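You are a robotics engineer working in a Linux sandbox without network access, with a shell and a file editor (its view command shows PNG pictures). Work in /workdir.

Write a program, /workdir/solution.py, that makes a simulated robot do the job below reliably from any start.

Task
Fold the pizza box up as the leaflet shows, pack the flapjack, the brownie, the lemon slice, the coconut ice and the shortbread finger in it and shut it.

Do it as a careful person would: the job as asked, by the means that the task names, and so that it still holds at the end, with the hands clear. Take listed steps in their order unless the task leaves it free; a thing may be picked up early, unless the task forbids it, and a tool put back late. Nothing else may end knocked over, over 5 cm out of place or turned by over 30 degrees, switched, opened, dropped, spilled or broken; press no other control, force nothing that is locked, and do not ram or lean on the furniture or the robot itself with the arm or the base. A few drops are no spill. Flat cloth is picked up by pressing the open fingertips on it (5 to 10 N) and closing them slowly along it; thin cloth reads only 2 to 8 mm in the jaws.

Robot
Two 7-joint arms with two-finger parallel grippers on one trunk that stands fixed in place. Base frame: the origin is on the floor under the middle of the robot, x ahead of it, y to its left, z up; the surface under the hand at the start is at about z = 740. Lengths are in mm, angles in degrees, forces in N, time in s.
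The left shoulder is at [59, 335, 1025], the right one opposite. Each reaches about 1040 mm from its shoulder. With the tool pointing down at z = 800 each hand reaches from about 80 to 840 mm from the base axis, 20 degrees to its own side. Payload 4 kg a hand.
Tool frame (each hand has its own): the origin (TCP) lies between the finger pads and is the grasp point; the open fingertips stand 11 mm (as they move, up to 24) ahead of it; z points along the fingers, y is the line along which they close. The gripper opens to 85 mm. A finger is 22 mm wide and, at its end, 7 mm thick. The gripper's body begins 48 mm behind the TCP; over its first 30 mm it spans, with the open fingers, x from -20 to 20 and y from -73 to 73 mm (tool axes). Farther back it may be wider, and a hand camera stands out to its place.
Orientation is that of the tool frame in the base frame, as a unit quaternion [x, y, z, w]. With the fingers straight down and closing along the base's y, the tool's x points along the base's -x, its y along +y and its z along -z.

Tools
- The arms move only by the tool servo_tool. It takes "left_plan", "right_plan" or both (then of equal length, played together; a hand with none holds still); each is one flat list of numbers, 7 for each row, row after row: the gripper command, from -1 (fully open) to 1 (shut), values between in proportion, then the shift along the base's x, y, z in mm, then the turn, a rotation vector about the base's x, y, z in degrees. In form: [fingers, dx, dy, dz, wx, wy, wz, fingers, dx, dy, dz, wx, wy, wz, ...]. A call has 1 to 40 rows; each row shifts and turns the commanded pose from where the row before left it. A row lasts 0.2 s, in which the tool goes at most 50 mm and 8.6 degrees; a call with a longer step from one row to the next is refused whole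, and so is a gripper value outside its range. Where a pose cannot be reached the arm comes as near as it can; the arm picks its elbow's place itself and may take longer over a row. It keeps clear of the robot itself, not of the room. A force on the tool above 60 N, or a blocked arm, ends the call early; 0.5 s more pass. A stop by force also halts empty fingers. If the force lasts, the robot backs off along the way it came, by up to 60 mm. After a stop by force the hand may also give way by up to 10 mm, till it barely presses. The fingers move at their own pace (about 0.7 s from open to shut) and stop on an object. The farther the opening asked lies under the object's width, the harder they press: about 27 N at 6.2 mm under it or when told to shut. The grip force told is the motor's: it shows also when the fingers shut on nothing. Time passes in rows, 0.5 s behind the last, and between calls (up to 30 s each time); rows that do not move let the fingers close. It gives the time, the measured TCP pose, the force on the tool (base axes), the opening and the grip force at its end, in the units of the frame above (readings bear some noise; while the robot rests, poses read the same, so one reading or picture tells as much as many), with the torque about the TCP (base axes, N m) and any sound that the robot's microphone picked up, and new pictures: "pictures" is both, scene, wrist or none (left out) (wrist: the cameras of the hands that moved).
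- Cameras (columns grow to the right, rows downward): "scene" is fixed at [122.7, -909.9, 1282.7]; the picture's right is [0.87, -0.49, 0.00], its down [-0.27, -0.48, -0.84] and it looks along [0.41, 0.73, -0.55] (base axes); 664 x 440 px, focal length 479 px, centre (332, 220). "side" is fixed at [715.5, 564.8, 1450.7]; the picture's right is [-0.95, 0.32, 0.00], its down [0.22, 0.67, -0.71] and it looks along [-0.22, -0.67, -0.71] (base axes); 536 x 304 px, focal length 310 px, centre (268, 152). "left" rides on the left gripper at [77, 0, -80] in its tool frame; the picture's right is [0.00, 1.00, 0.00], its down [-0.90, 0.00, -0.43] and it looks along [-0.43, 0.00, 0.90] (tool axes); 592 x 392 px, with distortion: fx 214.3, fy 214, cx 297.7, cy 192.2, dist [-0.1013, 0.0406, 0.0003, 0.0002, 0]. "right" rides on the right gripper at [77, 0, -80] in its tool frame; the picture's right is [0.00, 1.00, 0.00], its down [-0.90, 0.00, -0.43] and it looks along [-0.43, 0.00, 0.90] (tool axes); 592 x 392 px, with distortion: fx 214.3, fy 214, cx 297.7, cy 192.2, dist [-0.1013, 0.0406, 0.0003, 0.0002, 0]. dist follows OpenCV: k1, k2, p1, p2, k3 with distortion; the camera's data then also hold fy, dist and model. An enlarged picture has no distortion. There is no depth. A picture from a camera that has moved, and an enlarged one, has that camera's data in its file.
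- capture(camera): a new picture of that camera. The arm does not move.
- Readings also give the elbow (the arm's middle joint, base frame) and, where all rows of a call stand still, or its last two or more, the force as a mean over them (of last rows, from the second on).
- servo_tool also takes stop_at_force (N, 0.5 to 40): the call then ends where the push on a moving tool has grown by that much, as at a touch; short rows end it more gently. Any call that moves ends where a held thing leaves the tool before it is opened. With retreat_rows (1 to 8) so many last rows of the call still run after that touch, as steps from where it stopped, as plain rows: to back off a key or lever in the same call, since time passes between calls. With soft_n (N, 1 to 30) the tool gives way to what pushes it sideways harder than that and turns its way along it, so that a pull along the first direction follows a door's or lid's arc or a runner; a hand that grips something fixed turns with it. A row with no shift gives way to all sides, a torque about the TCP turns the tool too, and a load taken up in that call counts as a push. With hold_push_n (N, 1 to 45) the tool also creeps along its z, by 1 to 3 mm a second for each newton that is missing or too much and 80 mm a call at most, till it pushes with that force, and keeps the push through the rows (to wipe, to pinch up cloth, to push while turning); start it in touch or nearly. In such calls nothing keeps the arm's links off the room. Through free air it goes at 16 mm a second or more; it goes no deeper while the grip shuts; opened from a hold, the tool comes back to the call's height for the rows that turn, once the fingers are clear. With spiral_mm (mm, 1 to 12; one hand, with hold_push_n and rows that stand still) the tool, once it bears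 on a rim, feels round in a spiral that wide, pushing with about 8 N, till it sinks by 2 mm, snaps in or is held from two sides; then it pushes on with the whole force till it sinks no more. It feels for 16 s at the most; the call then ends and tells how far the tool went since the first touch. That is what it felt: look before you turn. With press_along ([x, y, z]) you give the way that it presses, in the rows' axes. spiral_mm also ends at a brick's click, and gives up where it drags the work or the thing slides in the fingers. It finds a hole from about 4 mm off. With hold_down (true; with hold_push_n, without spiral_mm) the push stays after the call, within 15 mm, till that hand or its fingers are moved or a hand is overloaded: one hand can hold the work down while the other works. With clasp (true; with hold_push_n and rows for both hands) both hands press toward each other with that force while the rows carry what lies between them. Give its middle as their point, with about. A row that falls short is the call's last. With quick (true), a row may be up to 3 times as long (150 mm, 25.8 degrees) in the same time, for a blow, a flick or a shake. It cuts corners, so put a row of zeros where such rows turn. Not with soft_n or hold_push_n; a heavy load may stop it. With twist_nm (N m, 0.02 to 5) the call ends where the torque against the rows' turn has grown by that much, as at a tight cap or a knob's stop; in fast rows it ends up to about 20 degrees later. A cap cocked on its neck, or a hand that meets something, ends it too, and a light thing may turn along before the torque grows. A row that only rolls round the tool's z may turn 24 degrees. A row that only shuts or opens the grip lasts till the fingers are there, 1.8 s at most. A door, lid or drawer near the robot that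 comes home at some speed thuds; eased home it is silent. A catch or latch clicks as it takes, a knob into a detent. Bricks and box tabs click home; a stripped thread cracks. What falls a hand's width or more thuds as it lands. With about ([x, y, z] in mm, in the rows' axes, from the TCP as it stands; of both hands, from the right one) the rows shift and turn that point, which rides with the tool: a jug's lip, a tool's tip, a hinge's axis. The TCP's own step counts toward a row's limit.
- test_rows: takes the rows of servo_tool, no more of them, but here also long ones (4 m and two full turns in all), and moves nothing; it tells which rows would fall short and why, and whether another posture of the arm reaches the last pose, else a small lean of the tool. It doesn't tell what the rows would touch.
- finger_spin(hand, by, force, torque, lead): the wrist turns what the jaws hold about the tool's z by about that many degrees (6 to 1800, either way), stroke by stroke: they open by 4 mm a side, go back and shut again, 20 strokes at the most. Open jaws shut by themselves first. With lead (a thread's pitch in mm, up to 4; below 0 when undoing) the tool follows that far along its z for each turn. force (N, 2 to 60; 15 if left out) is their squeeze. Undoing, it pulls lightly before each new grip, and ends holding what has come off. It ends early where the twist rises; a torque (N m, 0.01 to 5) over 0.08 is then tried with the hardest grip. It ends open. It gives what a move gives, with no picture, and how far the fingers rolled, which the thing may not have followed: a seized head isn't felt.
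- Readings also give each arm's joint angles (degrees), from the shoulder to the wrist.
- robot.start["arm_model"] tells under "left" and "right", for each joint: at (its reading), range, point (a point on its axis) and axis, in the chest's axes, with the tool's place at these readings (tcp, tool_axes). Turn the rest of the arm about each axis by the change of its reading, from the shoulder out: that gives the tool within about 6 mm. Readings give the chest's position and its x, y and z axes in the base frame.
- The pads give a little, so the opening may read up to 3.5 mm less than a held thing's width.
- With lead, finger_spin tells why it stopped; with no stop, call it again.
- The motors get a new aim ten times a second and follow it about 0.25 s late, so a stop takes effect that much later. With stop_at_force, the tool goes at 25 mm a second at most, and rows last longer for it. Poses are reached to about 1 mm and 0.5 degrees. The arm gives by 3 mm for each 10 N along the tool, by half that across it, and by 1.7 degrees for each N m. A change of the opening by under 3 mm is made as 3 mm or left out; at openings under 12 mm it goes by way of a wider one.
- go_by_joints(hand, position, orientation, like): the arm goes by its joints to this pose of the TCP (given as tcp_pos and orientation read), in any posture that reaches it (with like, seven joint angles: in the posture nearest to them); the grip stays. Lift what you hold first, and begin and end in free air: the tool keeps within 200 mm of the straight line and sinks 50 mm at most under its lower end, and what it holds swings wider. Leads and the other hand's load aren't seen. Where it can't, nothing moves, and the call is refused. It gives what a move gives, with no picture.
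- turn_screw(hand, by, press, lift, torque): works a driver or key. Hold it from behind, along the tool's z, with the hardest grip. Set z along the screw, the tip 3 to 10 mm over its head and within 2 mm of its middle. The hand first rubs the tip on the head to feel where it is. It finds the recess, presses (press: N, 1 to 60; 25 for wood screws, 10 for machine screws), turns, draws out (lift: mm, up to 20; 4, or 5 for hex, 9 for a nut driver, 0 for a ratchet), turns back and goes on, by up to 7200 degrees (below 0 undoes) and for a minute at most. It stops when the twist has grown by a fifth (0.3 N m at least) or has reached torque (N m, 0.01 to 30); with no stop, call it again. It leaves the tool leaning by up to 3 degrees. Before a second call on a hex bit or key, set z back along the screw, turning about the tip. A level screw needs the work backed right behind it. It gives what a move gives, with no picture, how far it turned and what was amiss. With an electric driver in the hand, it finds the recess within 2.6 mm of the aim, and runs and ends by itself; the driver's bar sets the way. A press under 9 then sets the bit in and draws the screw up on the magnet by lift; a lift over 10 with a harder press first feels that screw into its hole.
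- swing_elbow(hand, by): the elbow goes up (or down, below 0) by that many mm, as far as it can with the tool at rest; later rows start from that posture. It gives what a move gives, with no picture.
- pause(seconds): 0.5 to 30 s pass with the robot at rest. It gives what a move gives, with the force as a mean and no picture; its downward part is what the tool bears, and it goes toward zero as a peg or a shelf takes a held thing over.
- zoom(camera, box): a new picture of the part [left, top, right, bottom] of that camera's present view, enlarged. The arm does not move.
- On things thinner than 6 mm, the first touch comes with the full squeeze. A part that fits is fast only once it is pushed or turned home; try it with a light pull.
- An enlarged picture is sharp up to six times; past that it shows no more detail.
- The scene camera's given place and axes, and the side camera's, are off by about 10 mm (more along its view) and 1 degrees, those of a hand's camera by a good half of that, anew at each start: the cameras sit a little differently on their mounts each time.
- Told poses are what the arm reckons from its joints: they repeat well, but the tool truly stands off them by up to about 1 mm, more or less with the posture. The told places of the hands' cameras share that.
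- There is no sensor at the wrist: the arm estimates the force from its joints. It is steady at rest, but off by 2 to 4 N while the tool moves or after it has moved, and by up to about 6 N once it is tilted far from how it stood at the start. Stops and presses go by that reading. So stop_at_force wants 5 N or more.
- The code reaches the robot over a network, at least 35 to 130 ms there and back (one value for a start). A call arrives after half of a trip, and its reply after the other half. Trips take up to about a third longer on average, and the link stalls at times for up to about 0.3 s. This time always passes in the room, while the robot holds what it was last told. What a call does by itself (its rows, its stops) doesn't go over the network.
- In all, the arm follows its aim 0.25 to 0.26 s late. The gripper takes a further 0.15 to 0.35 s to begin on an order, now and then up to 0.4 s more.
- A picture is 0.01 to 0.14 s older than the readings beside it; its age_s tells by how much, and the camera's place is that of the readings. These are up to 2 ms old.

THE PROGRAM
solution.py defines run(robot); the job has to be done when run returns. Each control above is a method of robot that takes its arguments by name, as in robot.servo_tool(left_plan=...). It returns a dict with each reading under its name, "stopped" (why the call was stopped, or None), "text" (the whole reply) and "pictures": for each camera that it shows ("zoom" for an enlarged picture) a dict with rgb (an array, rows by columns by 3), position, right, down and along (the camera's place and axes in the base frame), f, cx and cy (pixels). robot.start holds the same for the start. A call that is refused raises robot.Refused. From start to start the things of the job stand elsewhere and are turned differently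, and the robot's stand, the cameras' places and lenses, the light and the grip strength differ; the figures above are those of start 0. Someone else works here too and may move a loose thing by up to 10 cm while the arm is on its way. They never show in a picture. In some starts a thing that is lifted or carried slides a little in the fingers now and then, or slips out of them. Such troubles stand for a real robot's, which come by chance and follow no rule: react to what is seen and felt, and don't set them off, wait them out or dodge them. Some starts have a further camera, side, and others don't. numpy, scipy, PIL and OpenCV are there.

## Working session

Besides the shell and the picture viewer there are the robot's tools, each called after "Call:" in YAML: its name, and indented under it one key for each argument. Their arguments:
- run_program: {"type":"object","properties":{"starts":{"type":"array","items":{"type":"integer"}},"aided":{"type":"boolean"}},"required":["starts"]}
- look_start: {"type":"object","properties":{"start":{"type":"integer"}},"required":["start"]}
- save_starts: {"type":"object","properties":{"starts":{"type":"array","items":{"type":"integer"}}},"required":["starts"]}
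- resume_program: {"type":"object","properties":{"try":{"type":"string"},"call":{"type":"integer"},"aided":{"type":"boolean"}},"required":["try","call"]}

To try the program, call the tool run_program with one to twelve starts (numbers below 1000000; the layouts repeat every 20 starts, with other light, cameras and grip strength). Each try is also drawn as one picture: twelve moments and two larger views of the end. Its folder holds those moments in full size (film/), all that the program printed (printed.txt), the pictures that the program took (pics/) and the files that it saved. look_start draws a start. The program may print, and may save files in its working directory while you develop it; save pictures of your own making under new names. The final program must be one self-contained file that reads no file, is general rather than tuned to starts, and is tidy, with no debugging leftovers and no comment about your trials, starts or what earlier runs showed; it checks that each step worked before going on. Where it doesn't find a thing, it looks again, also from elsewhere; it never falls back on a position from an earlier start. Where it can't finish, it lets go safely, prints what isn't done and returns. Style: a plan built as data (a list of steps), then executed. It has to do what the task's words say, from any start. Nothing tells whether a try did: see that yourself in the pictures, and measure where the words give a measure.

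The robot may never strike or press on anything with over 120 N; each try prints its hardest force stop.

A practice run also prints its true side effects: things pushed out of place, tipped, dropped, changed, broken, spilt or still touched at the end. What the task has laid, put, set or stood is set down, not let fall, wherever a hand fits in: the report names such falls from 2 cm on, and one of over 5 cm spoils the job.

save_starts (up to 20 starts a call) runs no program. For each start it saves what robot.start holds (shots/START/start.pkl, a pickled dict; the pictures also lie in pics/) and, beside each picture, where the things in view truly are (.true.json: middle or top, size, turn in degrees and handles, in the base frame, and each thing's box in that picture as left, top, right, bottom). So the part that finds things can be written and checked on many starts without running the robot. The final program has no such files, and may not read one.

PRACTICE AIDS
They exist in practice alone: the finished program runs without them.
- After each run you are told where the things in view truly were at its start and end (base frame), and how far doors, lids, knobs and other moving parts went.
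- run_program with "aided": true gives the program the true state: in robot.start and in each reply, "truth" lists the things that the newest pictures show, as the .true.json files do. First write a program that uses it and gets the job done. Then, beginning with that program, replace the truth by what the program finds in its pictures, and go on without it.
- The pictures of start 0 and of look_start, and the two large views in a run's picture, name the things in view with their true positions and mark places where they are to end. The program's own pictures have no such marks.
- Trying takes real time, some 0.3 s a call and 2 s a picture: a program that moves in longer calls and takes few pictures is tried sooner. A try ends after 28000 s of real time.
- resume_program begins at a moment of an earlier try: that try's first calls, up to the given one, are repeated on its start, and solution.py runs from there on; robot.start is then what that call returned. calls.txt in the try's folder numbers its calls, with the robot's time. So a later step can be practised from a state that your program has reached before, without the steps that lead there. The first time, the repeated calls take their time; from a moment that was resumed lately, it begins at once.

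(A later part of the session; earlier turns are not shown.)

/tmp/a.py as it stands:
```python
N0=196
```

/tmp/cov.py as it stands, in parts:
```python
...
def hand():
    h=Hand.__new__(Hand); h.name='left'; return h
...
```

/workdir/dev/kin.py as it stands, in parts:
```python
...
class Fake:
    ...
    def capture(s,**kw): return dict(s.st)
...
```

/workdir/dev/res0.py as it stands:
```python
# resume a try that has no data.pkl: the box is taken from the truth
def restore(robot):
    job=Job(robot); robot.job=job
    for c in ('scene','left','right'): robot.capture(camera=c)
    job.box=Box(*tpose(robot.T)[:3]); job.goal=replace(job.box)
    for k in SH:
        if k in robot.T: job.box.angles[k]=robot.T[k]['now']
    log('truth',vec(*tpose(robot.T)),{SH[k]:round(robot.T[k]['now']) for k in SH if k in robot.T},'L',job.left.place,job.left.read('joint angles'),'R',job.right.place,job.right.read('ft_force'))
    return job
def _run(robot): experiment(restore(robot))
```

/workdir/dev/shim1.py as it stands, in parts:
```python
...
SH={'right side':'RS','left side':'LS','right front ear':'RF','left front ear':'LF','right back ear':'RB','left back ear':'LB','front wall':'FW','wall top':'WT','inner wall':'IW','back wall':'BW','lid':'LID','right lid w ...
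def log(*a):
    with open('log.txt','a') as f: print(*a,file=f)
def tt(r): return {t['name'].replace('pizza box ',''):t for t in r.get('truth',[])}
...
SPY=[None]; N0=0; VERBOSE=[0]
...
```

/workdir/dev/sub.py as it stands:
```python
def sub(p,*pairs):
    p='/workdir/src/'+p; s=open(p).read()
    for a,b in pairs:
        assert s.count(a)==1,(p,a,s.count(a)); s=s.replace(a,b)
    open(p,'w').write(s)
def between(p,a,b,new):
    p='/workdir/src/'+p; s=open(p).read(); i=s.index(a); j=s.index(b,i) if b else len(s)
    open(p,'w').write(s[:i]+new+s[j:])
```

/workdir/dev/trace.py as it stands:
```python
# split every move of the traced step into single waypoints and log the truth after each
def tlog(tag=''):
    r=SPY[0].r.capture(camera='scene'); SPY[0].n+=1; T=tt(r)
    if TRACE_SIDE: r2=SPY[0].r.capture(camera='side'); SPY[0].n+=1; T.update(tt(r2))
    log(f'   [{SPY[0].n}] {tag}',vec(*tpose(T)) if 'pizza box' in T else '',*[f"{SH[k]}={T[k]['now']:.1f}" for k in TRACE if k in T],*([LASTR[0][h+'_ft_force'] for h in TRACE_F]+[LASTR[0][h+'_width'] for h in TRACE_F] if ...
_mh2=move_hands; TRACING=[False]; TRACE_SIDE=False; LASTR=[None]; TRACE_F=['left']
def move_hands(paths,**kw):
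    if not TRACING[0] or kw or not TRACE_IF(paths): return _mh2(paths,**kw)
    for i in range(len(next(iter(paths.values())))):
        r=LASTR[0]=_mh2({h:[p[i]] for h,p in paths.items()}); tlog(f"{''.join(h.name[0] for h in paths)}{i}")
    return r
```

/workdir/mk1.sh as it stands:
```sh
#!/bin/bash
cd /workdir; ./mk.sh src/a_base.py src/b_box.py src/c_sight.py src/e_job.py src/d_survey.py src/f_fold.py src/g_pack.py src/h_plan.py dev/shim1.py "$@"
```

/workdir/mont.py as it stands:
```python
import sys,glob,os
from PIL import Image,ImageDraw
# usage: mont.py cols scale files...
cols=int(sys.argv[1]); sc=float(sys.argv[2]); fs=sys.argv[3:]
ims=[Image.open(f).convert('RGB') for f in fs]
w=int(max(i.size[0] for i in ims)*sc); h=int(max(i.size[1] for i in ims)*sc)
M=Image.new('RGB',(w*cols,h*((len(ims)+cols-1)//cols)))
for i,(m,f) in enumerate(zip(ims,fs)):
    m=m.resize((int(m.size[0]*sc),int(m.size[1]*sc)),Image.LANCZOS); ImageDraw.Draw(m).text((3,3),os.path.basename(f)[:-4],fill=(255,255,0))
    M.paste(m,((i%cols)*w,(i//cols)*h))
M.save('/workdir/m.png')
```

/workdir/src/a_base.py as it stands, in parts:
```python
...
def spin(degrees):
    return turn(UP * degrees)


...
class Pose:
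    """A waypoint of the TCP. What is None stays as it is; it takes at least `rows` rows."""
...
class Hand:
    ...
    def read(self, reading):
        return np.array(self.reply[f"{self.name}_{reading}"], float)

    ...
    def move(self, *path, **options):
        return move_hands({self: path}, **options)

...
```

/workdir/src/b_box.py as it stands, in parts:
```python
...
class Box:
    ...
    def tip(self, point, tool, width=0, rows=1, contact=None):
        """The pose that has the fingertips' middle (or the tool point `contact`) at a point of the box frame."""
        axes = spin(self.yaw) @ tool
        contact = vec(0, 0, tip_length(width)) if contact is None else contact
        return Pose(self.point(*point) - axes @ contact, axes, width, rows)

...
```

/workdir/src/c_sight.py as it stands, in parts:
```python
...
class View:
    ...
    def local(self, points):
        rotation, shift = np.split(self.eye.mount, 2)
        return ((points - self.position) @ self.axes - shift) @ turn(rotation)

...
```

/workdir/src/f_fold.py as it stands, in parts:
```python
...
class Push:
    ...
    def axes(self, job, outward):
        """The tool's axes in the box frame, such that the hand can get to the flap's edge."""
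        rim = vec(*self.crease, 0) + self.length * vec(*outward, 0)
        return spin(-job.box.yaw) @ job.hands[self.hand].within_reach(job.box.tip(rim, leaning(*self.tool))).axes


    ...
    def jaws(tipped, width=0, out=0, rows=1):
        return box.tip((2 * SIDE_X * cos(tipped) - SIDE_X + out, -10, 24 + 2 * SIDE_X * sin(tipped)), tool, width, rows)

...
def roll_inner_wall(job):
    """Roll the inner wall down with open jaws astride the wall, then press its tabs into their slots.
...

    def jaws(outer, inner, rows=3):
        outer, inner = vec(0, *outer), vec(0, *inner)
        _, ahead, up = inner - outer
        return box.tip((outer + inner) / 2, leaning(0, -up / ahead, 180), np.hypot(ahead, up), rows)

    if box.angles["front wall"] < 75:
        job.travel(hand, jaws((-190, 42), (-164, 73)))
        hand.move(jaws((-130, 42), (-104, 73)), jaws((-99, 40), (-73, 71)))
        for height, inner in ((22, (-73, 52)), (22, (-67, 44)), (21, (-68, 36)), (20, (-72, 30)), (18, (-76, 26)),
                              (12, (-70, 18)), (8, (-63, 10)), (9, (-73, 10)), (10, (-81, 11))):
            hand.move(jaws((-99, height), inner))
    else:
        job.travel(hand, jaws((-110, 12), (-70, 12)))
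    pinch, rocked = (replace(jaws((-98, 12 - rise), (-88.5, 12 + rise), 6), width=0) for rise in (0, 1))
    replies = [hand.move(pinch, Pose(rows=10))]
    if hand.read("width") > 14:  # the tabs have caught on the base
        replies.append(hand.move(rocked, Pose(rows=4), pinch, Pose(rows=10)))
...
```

```bash
cd /workdir; cat runs/083_start32/log.txt | cut -c1-170
```

```text
truth [ 374.  -283.   179.5    0. ] {'RS': 82, 'LS': 82, 'RF': 83, 'LF': 84, 'RB': 81, 'LB': 82, 'FW': 48, 'WT': 27, 'BW': 0} L [ 358.8 -130.5 1001.7] [ 40.9  28.1 -17.8 
lookout off [ 0.6 -0.3  1. ] [-0.1 -0.3 -0.1]
   [201] l0 [ 374.  -283.   179.5    0. ] FW=48.0 WT=26.7 LF=84.1 RF=82.8 LS=81.9 RS=81.7 [0.8, -0.6, -1.1] 85.1
        j [ 41.  28. -18.  81.   0.  60. -55.] err [ 0.1  0.  -0.5] [ 0.   0.1 -0. ] w 85 tip [  16.4 -149.7  251. ]
   [203] l1 [ 374.  -283.   179.5    0. ] FW=48.0 IW=1.5 LF=84.1 RF=82.8 LS=81.9 RS=81.7 [-0.4, -1.4, 1.0] 40.3
        j [ 34.  26. -21.  92.  -5.  47. -48.] err [ 0.1  0.  -0.9] [-0.1  0.  -0.1] w 40.5 tip [  13.1 -152.6  218.2]
   [205] l2 [ 374.  -283.   179.5    0. ] FW=48.0 IW=1.5 LF=84.1 RF=82.8 LS=81.9 RS=81.7 [0.0, -0.2, 0.4] 40.3
        j [ 25.  27. -27. 101. -13.  34. -37.] err [ 0.2  0.5 -0.8] [-0.  -0.  -0.4] w 40.5 tip [   9.8 -158.4  196.5]
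   [207] l3 [ 374.  -283.   179.5    0. ] FW=48.0 WT=26.7 IW=1.5 LF=84.1 LS=81.9 RS=81.7 [1.2, -1.3, 0.6] 40.3
        j [ 12.  31. -39. 108. -18.  23. -26.] err [ 0.   0.5 -0.6] [-0.1  0.2 -0.4] w 40.5 tip [   6.5 -164.4  175.1]
   [209] l4 [ 374. -283.  180.    0.] FW=48.0 WT=26.7 IW=1.5 LF=84.1 LS=81.9 RS=81.7 [-0.1, -3.2, 1.7] 40.3
        j [  0.  40. -51. 115. -21.  10. -16.] err [ 1.2  1.  -0.5] [ 0.3  0.  -0.3] w 40.5 tip [   3.3 -170.6  154.1]
   [211] l5 [ 374. -283.  180.    0.] FW=48.0 WT=26.7 IW=1.5 LF=84.1 LS=81.9 RS=81.7 [-0.7, -2.0, -0.4] 40.3
        j [ -9.  53. -60. 120. -18.  -0.  -8.] err [-0.   0.2 -1.3] [ 0.2 -0.2 -0.2] w 40.5 tip [   0.  -177.   133.3]
   [213] l0 [ 374. -283.  180.    0.] FW=48.0 WT=26.7 IW=1.5 RF=82.8 LS=81.9 RS=81.7 [0.0, -1.2, 0.7] 40.3
        j [ -7.  65. -57. 121. -12. -10.  -4.] err [ 0.1  0.9 -1.3] [ 0.1  0.  -0.3] w 40.5 tip [   0.  -177.    57.5]
   [215] l0 [ 374. -283.  180.    0.] FW=75.6 WT=30.9 IW=1.6 LF=86.7 RF=86.6 LS=81.9 [1.2, 0.6, 0.7] 40.3
        j [  2.  65. -55. 115. -15. -10.  -6.] err [ 0.1 -0.2 -0.6] [ 0.1 -0.1 -0.4] w 40.5 tip [   0.  -117.    57.5]
   [217] l1 [ 374. -283.  180.    0.] FW=91.3 WT=43.2 IW=5.0 LF=96.8 RF=96.5 LS=81.9 [0.4, 3.5, 0.9] 40.6
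        j [  7.  65. -54. 111. -17. -10.  -7.] err [-0.3 -0.1 -0.6] [ 0.1 -0.1 -0.3] w 40.5 tip [  0.  -86.   55.5]
   [218] off left 6/1 [  7.  67. -54. 110. -16. -11.  -7.] [-0.7  0.2 12.6]
   [219] l0 [ 374. -283.  180.    0.] FW=91.5 WT=52.2 IW=21.0 LF=99.2 RF=98.8 LS=82.1 [-0.7, 0.2, 12.6] 41.6
        j [  7.  67. -54. 110. -16. -11.  -7.] err [-0.2  2.6  5.6] [-1.  -0.4 -0.4] w 39.7 tip [  0. -86.  37.]
   [221] l0 [ 374. -283.  180.    0.] FW=90.9 WT=71.3 IW=25.4 LF=97.5 RF=97.5 LS=86.6 [-0.4, 4.4, 9.7] 39.7
        j [ 28.  51. -30. 102. -28.   7. -15.] err [-0.5  0.7  4.9] [-0.9 -0.  -0.4] w 38.8 tip [ -0. -83.  33.]
   [222] gap 146 links (6, 6) j3 -11.1 -33.1
   [223] l0 [ 374. -283.  180.    0.] FW=90.6 WT=86.2 IW=30.5 LF=93.9 RF=93.9 LS=88.8 [0.8, -0.2, 6.3] 35.2
        j [ 43.  47. -11.  95. -27.  20. -25.] err [-0.9  1.8  2.6] [-0.4  0.  -0.4] w 34.4 tip [ -0.  -83.5  28.5]
   [224] gap 146 links (6, 6) j3 -1.0 -33.1
   [225] l0 [ 374. -284.  180.    0.] FW=88.1 WT=96.9 IW=32.1 LF=90.2 RF=90.2 LS=90.1 [-0.8, 1.7, 7.9] 30.4
        j [ 52.  47.  -1.  90. -26.  28. -30.] err [-1.   1.7  3.4] [-0.5  0.2 -0.2] w 28.8 tip [  0.  -85.5  25. ]
   [226] gap 147 links (6, 6) j3 1.0 -33.1
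   [227] l0 [ 374. -284.  180.    0.] FW=88.2 WT=97.4 IW=41.0 LF=89.8 RF=89.7 LS=90.1 [-0.8, 0.9, 10.7] 26.2
        j [ 53.  47.   1.  89. -25.  30. -32.] err [-0.9  2.2  5.2] [-0.   0.  -0.1] w 24.4 tip [  0.  -87.5  22. ]
   [228] gap 140 links (6, 6) j3 8.3 -33.1
   [229] l0 [ 374. -284.  180.    0.] FW=88.3 WT=97.5 IW=44.2 LF=89.5 RF=89.5 LS=90.1 [0.5, 1.4, 8.6] 30.7
        j [ 60.  50.   8.  81. -20.  41. -40.] err [-1.   1.9  4.8] [-0.2 -0.   0.1] w 29.6 tip [ -0.  -84.5  15. ]
   [230] gap 131 links (6, 6) j3 13.6 -33.1
   [231] l0 [ 374. -284.  180.    0.] FW=88.3 WT=97.0 IW=46.0 LF=89.5 RF=89.5 LS=90.1 [0.8, 0.3, 4.5] 37.1
        j [ 65.  56.  14.  70. -16.  54. -48.] err [-0.3  1.8  1.8] [ 0.1 -0.1 -0.1] w 36.1 tip [  0. -81.   9.]
   [232] gap 137 links (6, 6) j3 13.7 -33.1
   [233] l0 [ 374. -284.  180.    0.] FW=88.7 WT=97.2 IW=60.6 LF=89.5 RF=89.5 LS=90.1 [2.7, -3.1, -1.2] 26.2
        j [ 65.  56.  14.  70. -16.  54. -47.] err [ 0.1  1.6 -1.8] [-0.2  0.1 -0.3] w 26.0 tip [  0.  -86.    9.5]
   [234] gap 140 links (6, 6) j3 13.2 -33.1
   [235] l0 [ 374. -283.  180.    0.] FW=88.6 WT=85.2 IW=79.1 LF=89.5 RF=89.5 LS=90.0 [1.7, -6.6, -3.0] 21.1
        j [ 64.  55.  13.  72. -16.  52. -47.] err [ 0.   2.7 -2.2] [-0.1  0.2 -0.1] w 18.0 tip [ -0.  -90.   10.5]
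   [236] gap 144 links (6, 6) j3 14.5 -33.1
   [237] l0 [ 374. -283.  180.    0.] FW=89.9 WT=71.0 IW=109.2 LF=89.6 RF=89.6 LS=89.9 [-0.1, -2.1, -4.3] 9.3
        j [ 65.  56.  14.  68. -15.  57. -49.] err [-0.2  0.1 -2.8] [ 0.   0.5 -0. ] w 0 tip [  0.  -93.2  11.9]
   [238] gap 144 links (6, 6) j3 14.5 -33.1
   [239] l1 [ 374.  -283.   179.6    0. ] FW=89.9 WT=71.0 IW=109.2 LF=89.6 RF=89.6 LS=89.9 [0.3, -1.2, -5.6] 9.3
        j [ 65.  56.  14.  68. -15.  57. -48.] err [-0.6  0.1 -2.8] [ 0.   0.3 -0.1] w 0 tip [  0.  -93.2  11.9]
   [240] gap 144 links (6, 6) j3 14.5 -33.1
   [241] l0 [ 374.  -283.   179.6    0. ] FW=89.6 WT=76.1 IW=102.8 LF=89.6 RF=89.6 LS=89.9 [0.2, -1.6, -0.4] 40.3
        j [ 65.  56.  14.  68. -15.  57. -48.] err [-0.4 -0.1 -2.7] [-0.1  0.3 -0. ] w 40 tip [  0.  -93.2  13.6]
   [243] l0 [ 374.  -283.   179.6    0. ] FW=89.6 WT=76.5 IW=102.4 LF=89.6 RF=89.6 LS=89.8 [1.2, -0.8, -0.4] 40.3
        j [ 66.  51.  15.  65. -13.  65. -50.] err [ 0.   0.4 -0.1] [-0.1  0.3 -0.1] w 40 tip [  0.  -93.2  83.6]
   [245] l0 [ 374.  -283.   179.6    0. ] FW=89.6 WT=76.8 IW=102.1 LF=89.6 RF=89.6 LS=89.8 [0.1, -1.6, -1.5] 0.0
        j [ 61.  45.  10.  80. -19.  48. -42.] err [-0.1  1.5 -0.8] [ 0.1  0.  -0.5] w 0 tip [ -0. -93.  80.]
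   [247] l1 [ 374.  -283.   179.6    0. ] FW=89.6 WT=76.9 IW=102.0 LF=89.6 RF=89.6 LS=89.8 [0.7, -0.9, -1.4] 0.0
        j [ 60.  47.   9.  81. -20.  45. -41.] err [-0.4  0.8 -0.7] [-0.1  0.1 -0.4] w 0 tip [ -0. -93.  56.]
   [248] heard: click, click
   [250] end [ 374.  -283.   179.6    0. ] FW=89.5 WT=80.8 IW=98.3 LF=89.6 RF=89.6 LS=89.2 [0.7, -0.9, -1.4] 0.0
        j [ 61.  45.  10.  80. -18.  48. -42.] err [0. 0. 0.] [0. 0. 0.] w 0 tip [  0.5 -92.3  79. ]
end 250 390.7 real 79
```

```bash
cd /workdir; cat > /tmp/x3.py <<'E'
def experiment(job):
    h=job.left; b=job.box; log('j',h.read('joint angles').round(),'F',h.read('ft_force'),'w',h.read('width'),h.read('grasp_force'),'tip',b.local(Pose(h.place,h.axes,h.width).tip()),'z',spin(-b.yaw)@h.axes[:,2]*100,'y',spin(-b.yaw)@h.axes[:,1]*100)
    log({SH[k]:round(job.robot.T[k]['now']) for k in SH if k in job.robot.T}); log(job.robot.start['text'][:400])
    z=job.robot.zoom(camera='scene',box=[300,100,620,340]) if 0 else None
E
echo "N0=202" >/tmp/a.py; ./mk1.sh /tmp/a.py dev/res0.py dev/trace.py /tmp/x3.py; python mont.py 2 1 runs/080_start32/pics/230_left.png runs/080_start32/pics/256_left.png runs/080_start32/film/10_416s.png runs/080_start32/film/11_500s.png
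```

```text
(no output)
```

Call:
resume_program:
  try: "080_start32"
  call: 202
  aided: true

```text
start 32: the program ran to its end; ended at 362 s after 3 calls; force stops 0; side effects: wj box is still touched; wj box inner is still touched; picture: runs/084_start32/film.png
truly, at the start (base frame, mm): pizza box middle [480.0, -235.0, 741.0], turned 178.0 degrees; flapjack middle [657.0, 53.0, 749.0], turned 13.0 degrees; pizza box inside top [480.0, -237.0, 743.0], turned 178.0 degrees; brownie middle [453.0, 40.0, 750.0], turned 95.0 degrees; lemon slice middle [566.0, 110.0, 750.0], turned -98.0 degrees; coconut ice middle [386.0, 58.0, 750.0], turned -154.0 degrees; shortbread finger middle [538.0, 38.0, 748.0], turned -163.0 degrees; pizza box left side middle [595.0, -239.0, 741.0], turned to 0.0 degrees (shut 90.0, open 0.0); pizza box left back ear middle [591.0, -359.0, 741.0], turned to 0.0 degrees (shut 90.0, open 0.0); pizza box back wall middle [476.0, -356.0, 741.0], turned to -0.0 degrees (shut 90.0, open 0.0); pizza box left front ear middle [599.0, -117.0, 741.0], turned to -0.0 degrees (shut 90.0, open 0.0); pizza box front wall middle [483.0, -115.0, 741.0], turned to -0.0 degrees (shut 90.0, open 0.0); pizza box wall top middle [484.0, -87.0, 741.0], turned to -0.0 degrees (shut 90.0, open 0.0); pizza box right side middle [364.0, -232.0, 741.0], turned to 0.0 degrees (shut 90.0, open 0.0); pizza box inner wall middle [485.0, -60.0, 741.0], turned to 0.0 degrees (shut 90.0, open 0.0); pizza box right back ear middle [360.0, -352.0, 741.0], turned to 0.0 degrees (shut 90.0, open 0.0)
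truly, at the end (base frame, mm): pizza box middle [374.0, -284.0, 741.0], turned 180.0 degrees; flapjack middle [657.0, 53.0, 749.0], turned 13.0 degrees; pizza box inside top [374.0, -285.0, 743.0], turned 180.0 degrees; brownie middle [453.0, 40.0, 750.0], turned 95.0 degrees; lemon slice middle [566.0, 110.0, 750.0], turned -98.0 degrees; coconut ice middle [386.0, 58.0, 750.0], turned -154.0 degrees; shortbread finger middle [538.0, 38.0, 748.0], turned -163.0 degrees; pizza box wall top middle [374.0, -191.0, 791.0], turned to 55.5 degrees (shut 90.0, open 0.0); pizza box inner wall middle [374.0, -217.0, 788.0], turned to 46.2 degrees (shut 90.0, open 0.0); pizza box front wall middle [374.0, -187.0, 766.0], turned to 91.0 degrees (shut 90.0, open 0.0); pizza box left front ear middle [439.0, -194.0, 768.0], turned to 96.8 degrees (shut 90.0, open 0.0); pizza box right front ear middle [309.0, -193.0, 768.0], turned to 96.8 degrees (shut 90.0, open 0.0); pizza box left back ear middle [440.0, -381.0, 768.0], turned to 82.2 degrees (shut 90.0, open 0.0); pizza box back wall middle [373.0, -404.0, 742.0], turned to 0.0 degrees (shut 90.0, open 0.0); pizza box right back ear middle [306.0, -381.0, 768.0], turned to 80.7 degrees (shut 90.0, open 0.0); pizza box left side middle [468.0, -284.0, 766.0], turned to 84.5 degrees (shut 90.0, open 0.0)
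truly, parts that move: pizza box left side turns from 90 (shut) to 0 (open) degrees: 0 at the start, 0 to 84.5 on the way, 84.5 at the end; pizza box left back ear turns from 90 (shut) to 0 (open) degrees: 0 at the start, 0 to 82.2 on the way, 82.2 at the end; pizza box back wall turns from 90 (shut) to 0 (open) degrees: -0 at the start, -0 to -0 on the way, 0 at the end; pizza box left front ear turns from 90 (shut) to 0 (open) degrees: -0 at the start, -0 to 99.1 on the way, 96.8 at the end; pizza box front wall turns from 90 (shut) to 0 (open) degrees: -0 at the start, -0 to 91.4 on the way, 91 at the end; pizza box wall top turns from 90 (shut) to 0 (open) degrees: -0 at the start, -0 to 57.8 on the way, 55.5 at the end; pizza box right side turns from 90 (shut) to 0 (open) degrees: 0 at the start, 0 to 81.7 on the way, 81.7 at the end; pizza box inner wall turns from 90 (shut) to 0 (open) degrees: 0 at the start, 0 to 46.2 on the way, 46.2 at the end
```

```bash
cd /workdir; cat runs/084_start32/log.txt | cut -c1-400
```

```text
truth [ 374. -284.  180.    0.] {'LS': 84, 'RF': 97, 'LF': 97, 'RB': 81, 'LB': 82, 'FW': 91, 'WT': 56, 'IW': 46, 'BW': 0} L [ 375.4 -188.8  797. ] [ 28.4  50.3 -29.1 102.1 -28.1   6.9 -15.2] R [ 383.8 -334.   762.5] [-1.9  0.4 30.5]
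j [ 28.  50. -29. 102. -28.   7. -15.] F [-1.9  2.5 13.2] w 40.6 3.6 tip [ -1.3 -82.4  38.9] z [  0.4  57.7 -81.6] y [ 0.7 81.6 57.8]
{'LS': 84, 'RF': 97, 'LF': 97, 'RB': 81, 'LB': 82, 'FW': 91, 'WT': 56, 'IW': 46, 'BW': 0}
time_s: 361.4
left_tcp_pos: [375.4, -188.8, 797.0]
left_orientation: [0.953, -0.004, -0.001, 0.303]
left_ft_force: [-1.9, 2.5, 13.2]
left_torque: [0.11, 0.03, -0.25]
left_width: 40.6
left_grasp_force: 3.6
left_joint angles: [28.4, 50.3, -29.1, 102.1, -28.1, 6.9, -15.2]
left_elbow: [346.1, 182.0, 1296.0]
right_tcp_pos: [383.8, -334.0, 762.5]
right_orientation: [0.704, 0.696, 0.101, -0.098]
right_ft
end 205 0 real 2
```

View /workdir/m.png

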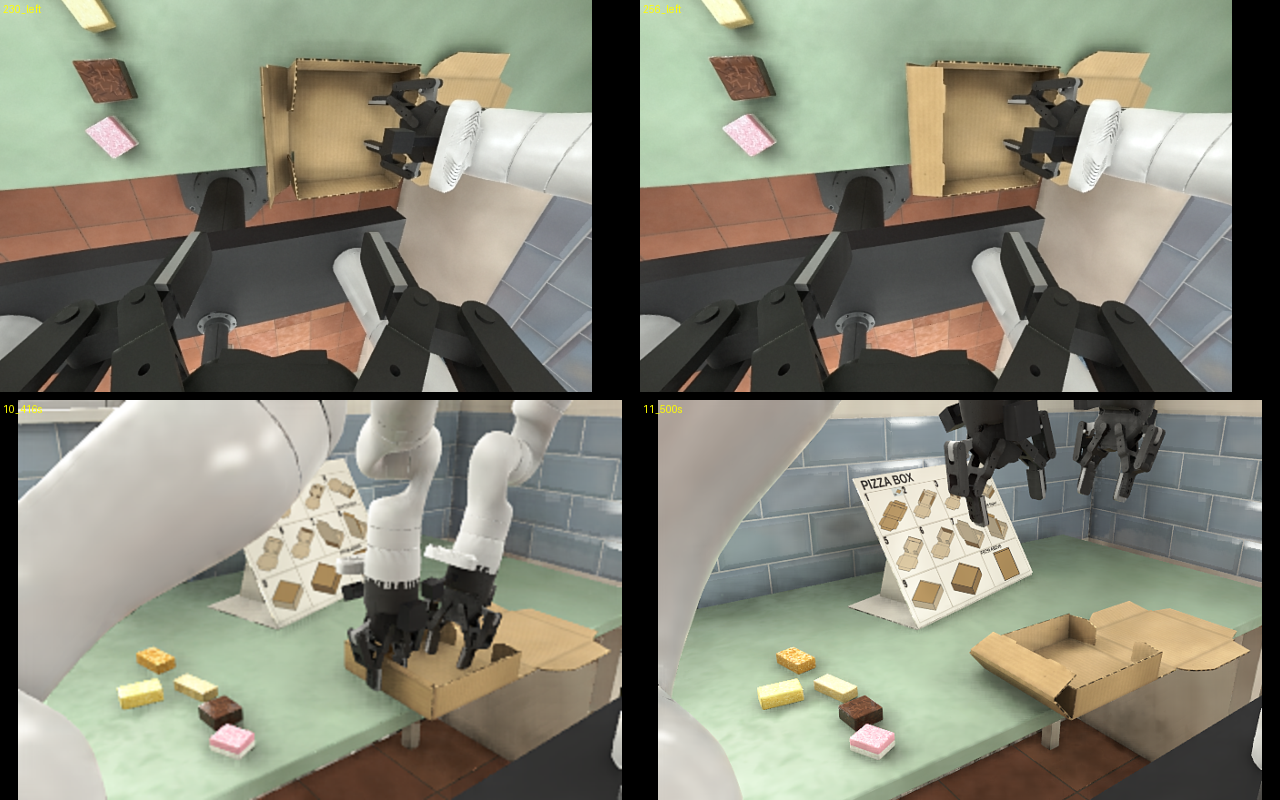

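```bash
cd /workdir
python - <<'E'
import sys; sys.path.insert(0,'dev')
from sub import sub
sub('f_fold.py',("""        hand.move(jaws((-130, 42), (-104, 73)), jaws((-99, 40), (-73, 71)))
""","""        hand.move(jaws((-130, 42), (-104, 73)), jaws((-99, 40), (-75, 69)))
        hand.move(jaws((-99, 43), (-84, 61)), jaws((-99, 32), (-82, 52)), jaws((-99, 22), (-81, 42)), Pose(rows=5))
        hand.move(jaws((-99, 30), (-78, 56)), jaws((-99, 32), (-72, 62)))
"""))
E
cat > /tmp/x2.py <<'E'
TRACE=['front wall','wall top','inner wall','left front ear','left side']; TRACE_IF=lambda p:SPY[0].job.left.place[2]<830
def tlog(tag=''):
    T=tt(SPY[0].r.capture(camera='scene')); T.update(tt(SPY[0].r.capture(camera='left'))); SPY[0].n+=2; h=SPY[0].job.left; b=SPY[0].job.box
    log(*[f"{SH[k]}={T[k]['now']:.0f}" for k in TRACE if k in T],'F',h.read('ft_force').round(),'err',(spin(-b.yaw)@(h.read('tcp_pos')-h.place))[1:].round(),'w',round(h.width),h.read('width'),'tip',b.local(Pose(h.place,h.axes,h.width).tip())[1:].round())
def experiment(job):
    job.right.holding=True; job.box.angles['front wall']=45; job.left.width=85
    TRACING[0]=True; roll_inner_wall(job); tlog('end')
E
echo "N0=196" >/tmp/a.py; ./mk1.sh /tmp/a.py dev/res0.py dev/trace.py /tmp/x2.py
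```

```text
(no output)
```

Call:
resume_program:
  try: "080_start32"
  call: 196
  aided: true

```text
start 32: the program ran to its end; ended at 395 s after 73 calls; force stops 0; side effects: wj box is still touched; picture: runs/085_start32/film.png
truly, at the start (base frame, mm): pizza box middle [480.0, -235.0, 741.0], turned 178.0 degrees; flapjack middle [657.0, 53.0, 749.0], turned 13.0 degrees; pizza box inside top [480.0, -237.0, 743.0], turned 178.0 degrees; brownie middle [453.0, 40.0, 750.0], turned 95.0 degrees; lemon slice middle [566.0, 110.0, 750.0], turned -98.0 degrees; coconut ice middle [386.0, 58.0, 750.0], turned -154.0 degrees; shortbread finger middle [538.0, 38.0, 748.0], turned -163.0 degrees; pizza box left side middle [595.0, -239.0, 741.0], turned to 0.0 degrees (shut 90.0, open 0.0); pizza box left back ear middle [591.0, -359.0, 741.0], turned to 0.0 degrees (shut 90.0, open 0.0); pizza box back wall middle [476.0, -356.0, 741.0], turned to -0.0 degrees (shut 90.0, open 0.0); pizza box left front ear middle [599.0, -117.0, 741.0], turned to -0.0 degrees (shut 90.0, open 0.0); pizza box front wall middle [483.0, -115.0, 741.0], turned to -0.0 degrees (shut 90.0, open 0.0); pizza box wall top middle [484.0, -87.0, 741.0], turned to -0.0 degrees (shut 90.0, open 0.0); pizza box right side middle [364.0, -232.0, 741.0], turned to 0.0 degrees (shut 90.0, open 0.0); pizza box inner wall middle [485.0, -60.0, 741.0], turned to 0.0 degrees (shut 90.0, open 0.0); pizza box right back ear middle [360.0, -352.0, 741.0], turned to 0.0 degrees (shut 90.0, open 0.0)
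truly, at the end (base frame, mm): pizza box middle [374.0, -283.0, 741.0], turned 180.0 degrees; flapjack middle [657.0, 53.0, 749.0], turned 13.0 degrees; pizza box inside top [374.0, -285.0, 743.0], turned 180.0 degrees; brownie middle [453.0, 40.0, 750.0], turned 95.0 degrees; lemon slice middle [566.0, 110.0, 750.0], turned -98.0 degrees; coconut ice middle [386.0, 58.0, 750.0], turned -154.0 degrees; shortbread finger middle [538.0, 38.0, 748.0], turned -163.0 degrees; pizza box wall top middle [375.0, -190.0, 790.0], turned to 79.3 degrees (shut 90.0, open 0.0); pizza box left back ear middle [439.0, -381.0, 766.0], turned to 82.2 degrees (shut 90.0, open 0.0); pizza box back wall middle [374.0, -404.0, 741.0], turned to 0.0 degrees (shut 90.0, open 0.0); pizza box inner wall middle [375.0, -194.0, 767.0], turned to 99.7 degrees (shut 90.0, open 0.0); pizza box front wall middle [375.0, -187.0, 766.0], turned to 89.5 degrees (shut 90.0, open 0.0); pizza box right back ear middle [309.0, -381.0, 766.0], turned to 80.7 degrees (shut 90.0, open 0.0); pizza box left side middle [466.0, -284.0, 766.0], turned to 88.8 degrees (shut 90.0, open 0.0); pizza box right front ear middle [312.0, -190.0, 766.0], turned to 89.6 degrees (shut 90.0, open 0.0); pizza box left front ear middle [438.0, -190.0, 766.0], turned to 89.6 degrees (shut 90.0, open 0.0)
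truly, parts that move: pizza box left side turns from 90 (shut) to 0 (open) degrees: 0 at the start, 0 to 88.8 on the way, 88.8 at the end; pizza box left back ear turns from 90 (shut) to 0 (open) degrees: 0 at the start, 0 to 82.2 on the way, 82.2 at the end; pizza box back wall turns from 90 (shut) to 0 (open) degrees: -0 at the start, -0 to -0 on the way, 0 at the end; pizza box left front ear turns from 90 (shut) to 0 (open) degrees: -0 at the start, -0 to 100.4 on the way, 89.6 at the end; pizza box front wall turns from 90 (shut) to 0 (open) degrees: -0 at the start, -0 to 91.6 on the way, 89.5 at the end; pizza box wall top turns from 90 (shut) to 0 (open) degrees: -0 at the start, -0 to 83.6 on the way, 79.3 at the end; pizza box right side turns from 90 (shut) to 0 (open) degrees: 0 at the start, 0 to 81.7 on the way, 81.7 at the end; pizza box inner wall turns from 90 (shut) to 0 (open) degrees: 0 at the start, 0 to 109.4 on the way, 99.7 at the end
```

```bash
cd /workdir; grep -v "gap\|^truth" runs/085_start32/log.txt | cut -c1-120
```

```text
FW=76 WT=31 IW=2 LF=87 LS=82 F [1. 0. 1.] err [ 1. -0.] w 40 40.3 tip [-117.   57.]
FW=91 WT=43 IW=5 LF=98 LS=82 F [1. 1. 1.] err [-0. -1.] w 38 37.8 tip [-87.  54.]
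FW=90 WT=45 IW=6 LF=95 LS=82 F [-0. -2.  5.] err [1. 2.] w 23 22.1 tip [-91.  52.]
FW=92 WT=54 IW=9 LF=99 LS=82 F [ 0.  0. 12.] err [1. 5.] w 26 28.2 tip [-90.  42.]
   [214] off left 12/2 [  6.  67. -54. 111. -19. -11.  -4.] [-0.4  2.8 24. ]
FW=92 WT=53 IW=27 LF=99 LS=82 F [-0.  3. 24.] err [ 1. 12.] w 27 29.1 tip [-90.  32.]
   [217] off left 10/2 [  7.  67. -54. 111. -19. -11.  -4.] [-0.9  0.9 21.2]
FW=91 WT=56 IW=30 LF=99 LS=83 F [-1.  1. 21.] err [ 2. 10.] w 27 28.8 tip [-90.  32.]
FW=91 WT=54 IW=21 LF=100 LS=84 F [0. 2. 4.] err [-1. -0.] w 33 33.9 tip [-88.  43.]
FW=91 WT=48 IW=19 LF=100 LS=84 F [1. 1. 2.] err [-1. -0.] w 40 40.3 tip [-85.  47.]
FW=91 WT=58 IW=25 LF=97 LS=84 F [ 1. -2.  8.] err [2. 3.] w 40 40.6 tip [-86.  37.]
FW=91 WT=59 IW=40 LF=97 LS=85 F [-1.  3. 12.] err [-0.  6.] w 39 38.7 tip [-83.  33.]
FW=91 WT=64 IW=56 LF=94 LS=86 F [1. 0. 7.] err [2. 3.] w 34 35.5 tip [-83.  28.]
FW=89 WT=73 IW=61 LF=92 LS=88 F [1. 1. 6.] err [2. 3.] w 29 29.4 tip [-85.  25.]
FW=88 WT=78 IW=66 LF=89 LS=88 F [2. 0. 7.] err [2. 5.] w 24 25.6 tip [-87.  22.]
FW=88 WT=84 IW=63 LF=89 LS=89 F [0. 0. 4.] err [2. 2.] w 30 30.4 tip [-84.  15.]
FW=88 WT=83 IW=62 LF=89 LS=89 F [-0. -3.  2.] err [1. 0.] w 36 36.5 tip [-81.   9.]
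FW=88 WT=83 IW=78 LF=90 LS=89 F [ 0. -4. -0.] err [ 1. -3.] w 26 25.0 tip [-86.   9.]
FW=89 WT=81 IW=85 LF=90 LS=89 F [ 1. -6. -1.] err [ 2. -2.] w 18 19.8 tip [-90.  10.]
FW=90 WT=71 IW=109 LF=90 LS=89 F [ 0. -2. -6.] err [ 0. -3.] w 0 9.6 tip [-93.  12.]
FW=90 WT=71 IW=109 LF=90 LS=89 F [ 3. -3. -8.] err [ 0. -3.] w 0 9.3 tip [-93.  12.]
FW=90 WT=71 IW=108 LF=90 LS=89 F [ 1. -2. -1.] err [ 0. -3.] w 40 40.3 tip [-93.  14.]
FW=90 WT=71 IW=108 LF=90 LS=89 F [ 1.  0. -1.] err [-0. -1.] w 40 40.3 tip [-93.  84.]
   [266] heard: click, click
FW=90 WT=79 IW=100 LF=90 LS=89 F [ 0.  0. -2.] err [0. 0.] w 0 0.0 tip [-93.  80.]
end 269 394.9 real 87
```

```bash
cd /workdir
python - <<'E'
import sys; sys.path.insert(0,'dev')
from sub import sub
sub('f_fold.py',("""        hand.move(jaws((-130, 42), (-104, 73)), jaws((-99, 40), (-75, 69)))
        hand.move(jaws((-99, 43), (-84, 61)), jaws((-99, 32), (-82, 52)), jaws((-99, 22), (-81, 42)), Pose(rows=5))
        hand.move(jaws((-99, 30), (-78, 56)), jaws((-99, 32), (-72, 62)))
        for height, inner in ((22, (-73, 52)), (22, (-67, 44)), (21, (-68, 36)), (20, (-72, 30)), (18, (-76, 26)),
                              (12, (-70, 18)), (8, (-63, 10)), (9, (-73, 10)), (10, (-81, 11))):
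            hand.move(jaws((-99, height), inner))
""","""        hand.move(jaws((-130, 42), (-104, 73)), jaws((-99, 40), (-73, 71)))
        for height, inner in ((28, (-77, 57)), (22, (-76, 47)), (21, (-75, 38))):
            hand.move(jaws((-102, height), inner))
        for height, inner in ((20, (-72, 30)), (18, (-76, 26)), (12, (-70, 18)), (8, (-63, 10)), (9, (-73, 10)),
                              (10, (-81, 11))):
            hand.move(jaws((-99, height), inner))
"""))
E
./mk1.sh /tmp/a.py dev/res0.py dev/trace.py /tmp/x2.py
```

```text
(no output)
```

Call:
resume_program:
  try: "080_start32"
  call: 196
  aided: true

```text
start 32: the program ran to its end; ended at 386 s after 55 calls; force stops 0; side effects: wj box is still touched; picture: runs/086_start32/film.png
truly, at the start (base frame, mm): pizza box middle [480.0, -235.0, 741.0], turned 178.0 degrees; flapjack middle [657.0, 53.0, 749.0], turned 13.0 degrees; pizza box inside top [480.0, -237.0, 743.0], turned 178.0 degrees; brownie middle [453.0, 40.0, 750.0], turned 95.0 degrees; lemon slice middle [566.0, 110.0, 750.0], turned -98.0 degrees; coconut ice middle [386.0, 58.0, 750.0], turned -154.0 degrees; shortbread finger middle [538.0, 38.0, 748.0], turned -163.0 degrees; pizza box left side middle [595.0, -239.0, 741.0], turned to 0.0 degrees (shut 90.0, open 0.0); pizza box left back ear middle [591.0, -359.0, 741.0], turned to 0.0 degrees (shut 90.0, open 0.0); pizza box back wall middle [476.0, -356.0, 741.0], turned to -0.0 degrees (shut 90.0, open 0.0); pizza box left front ear middle [599.0, -117.0, 741.0], turned to -0.0 degrees (shut 90.0, open 0.0); pizza box front wall middle [483.0, -115.0, 741.0], turned to -0.0 degrees (shut 90.0, open 0.0); pizza box wall top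 middle [484.0, -87.0, 741.0], turned to -0.0 degrees (shut 90.0, open 0.0); pizza box right side middle [364.0, -232.0, 741.0], turned to 0.0 degrees (shut 90.0, open 0.0); pizza box inner wall middle [485.0, -60.0, 741.0], turned to 0.0 degrees (shut 90.0, open 0.0); pizza box right back ear middle [360.0, -352.0, 741.0], turned to 0.0 degrees (shut 90.0, open 0.0)
truly, at the end (base frame, mm): pizza box middle [374.0, -283.0, 741.0], turned 180.0 degrees; flapjack middle [657.0, 53.0, 749.0], turned 13.0 degrees; pizza box inside top [374.0, -285.0, 743.0], turned 180.0 degrees; brownie middle [453.0, 40.0, 750.0], turned 95.0 degrees; lemon slice middle [566.0, 110.0, 750.0], turned -98.0 degrees; coconut ice middle [386.0, 58.0, 750.0], turned -154.0 degrees; shortbread finger middle [538.0, 38.0, 748.0], turned -163.0 degrees; pizza box wall top middle [374.0, -190.0, 790.0], turned to 80.8 degrees (shut 90.0, open 0.0); pizza box left back ear middle [439.0, -380.0, 766.0], turned to 82.2 degrees (shut 90.0, open 0.0); pizza box back wall middle [374.0, -404.0, 741.0], turned to 0.0 degrees (shut 90.0, open 0.0); pizza box inner wall middle [374.0, -194.0, 767.0], turned to 98.2 degrees (shut 90.0, open 0.0); pizza box front wall middle [374.0, -186.0, 766.0], turned to 89.5 degrees (shut 90.0, open 0.0); pizza box right back ear middle [308.0, -381.0, 766.0], turned to 80.7 degrees (shut 90.0, open 0.0); pizza box left side middle [466.0, -284.0, 766.0], turned to 89.4 degrees (shut 90.0, open 0.0); pizza box right front ear middle [312.0, -190.0, 766.0], turned to 89.6 degrees (shut 90.0, open 0.0); pizza box left front ear middle [437.0, -190.0, 766.0], turned to 89.6 degrees (shut 90.0, open 0.0)
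truly, parts that move: pizza box left side turns from 90 (shut) to 0 (open) degrees: 0 at the start, 0 to 91.5 on the way, 89.4 at the end; pizza box left back ear turns from 90 (shut) to 0 (open) degrees: 0 at the start, 0 to 82.2 on the way, 82.2 at the end; pizza box back wall turns from 90 (shut) to 0 (open) degrees: -0 at the start, -0 to -0 on the way, 0 at the end; pizza box left front ear turns from 90 (shut) to 0 (open) degrees: -0 at the start, -0 to 97.1 on the way, 89.6 at the end; pizza box front wall turns from 90 (shut) to 0 (open) degrees: -0 at the start, -0 to 91.3 on the way, 89.5 at the end; pizza box wall top turns from 90 (shut) to 0 (open) degrees: -0 at the start, -0 to 98 on the way, 80.8 at the end; pizza box right side turns from 90 (shut) to 0 (open) degrees: 0 at the start, 0 to 81.7 on the way, 81.7 at the end; pizza box inner wall turns from 90 (shut) to 0 (open) degrees: 0 at the start, 0 to 109.2 on the way, 98.2 at the end
```

```bash
cd /workdir; grep -v "gap\|^truth" runs/086_start32/log.txt | cut -c1-120
```

```text
FW=76 WT=31 IW=2 LF=87 LS=82 F [0. 1. 0.] err [ 1. -0.] w 40 40.3 tip [-117.   57.]
FW=91 WT=43 IW=5 LF=97 LS=82 F [0. 1. 0.] err [-1. -1.] w 40 40.6 tip [-86.  55.]
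FW=90 WT=54 IW=10 LF=97 LS=82 F [-1. -2.  8.] err [3. 5.] w 38 38.7 tip [-89.  42.]
FW=87 WT=82 IW=11 LF=94 LS=87 F [ 0. -2.  7.] err [2. 4.] w 36 36.8 tip [-89.  34.]
FW=88 WT=97 IW=13 LF=93 LS=91 F [-1.  1.  8.] err [2. 5.] w 32 32.3 tip [-88.  29.]
FW=89 WT=98 IW=28 LF=92 LS=92 F [-0.  1.  9.] err [2. 5.] w 29 30.1 tip [-85.  25.]
   [220] off left 7/1 [ 53.  47.   1.  90. -25.  30. -31.] [ 0.3  1.1 12.2]
FW=89 WT=98 IW=38 LF=91 LS=92 F [ 0.  1. 12.] err [2. 6.] w 24 25.9 tip [-87.  22.]
   [223] off left 6/1 [ 60.  50.   8.  82. -21.  40. -40.] [1.3 0.6 8.5]
FW=90 WT=98 IW=43 LF=90 LS=91 F [1. 1. 8.] err [2. 6.] w 30 30.4 tip [-84.  15.]
FW=90 WT=98 IW=44 LF=90 LS=91 F [ 1. -0.  6.] err [2. 3.] w 36 36.8 tip [-81.   9.]
FW=90 WT=98 IW=59 LF=90 LS=91 F [ 2. -3.  4.] err [1. 1.] w 26 25.6 tip [-86.   9.]
FW=89 WT=90 IW=72 LF=90 LS=91 F [ 4. -7. -2.] err [ 3. -1.] w 18 22.4 tip [-90.  10.]
FW=90 WT=71 IW=109 LF=90 LS=90 F [ 4. -3. -0.] err [ 0. -1.] w 0 9.3 tip [-93.  12.]
FW=90 WT=71 IW=109 LF=90 LS=90 F [ 4. -2. -1.] err [ 0. -1.] w 0 9.3 tip [-93.  12.]
FW=90 WT=77 IW=102 LF=90 LS=90 F [ 2. -1.  0.] err [ 0. -1.] w 40 40.0 tip [-93.  14.]
FW=90 WT=77 IW=102 LF=90 LS=90 F [ 2. -1.  0.] err [-0. -0.] w 40 40.0 tip [-93.  84.]
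   [248] heard: click, click
FW=90 WT=81 IW=98 LF=90 LS=89 F [ 1. -2. -2.] err [0. 0.] w 0 0.0 tip [-93.  80.]
end 251 385.9 real 74
```

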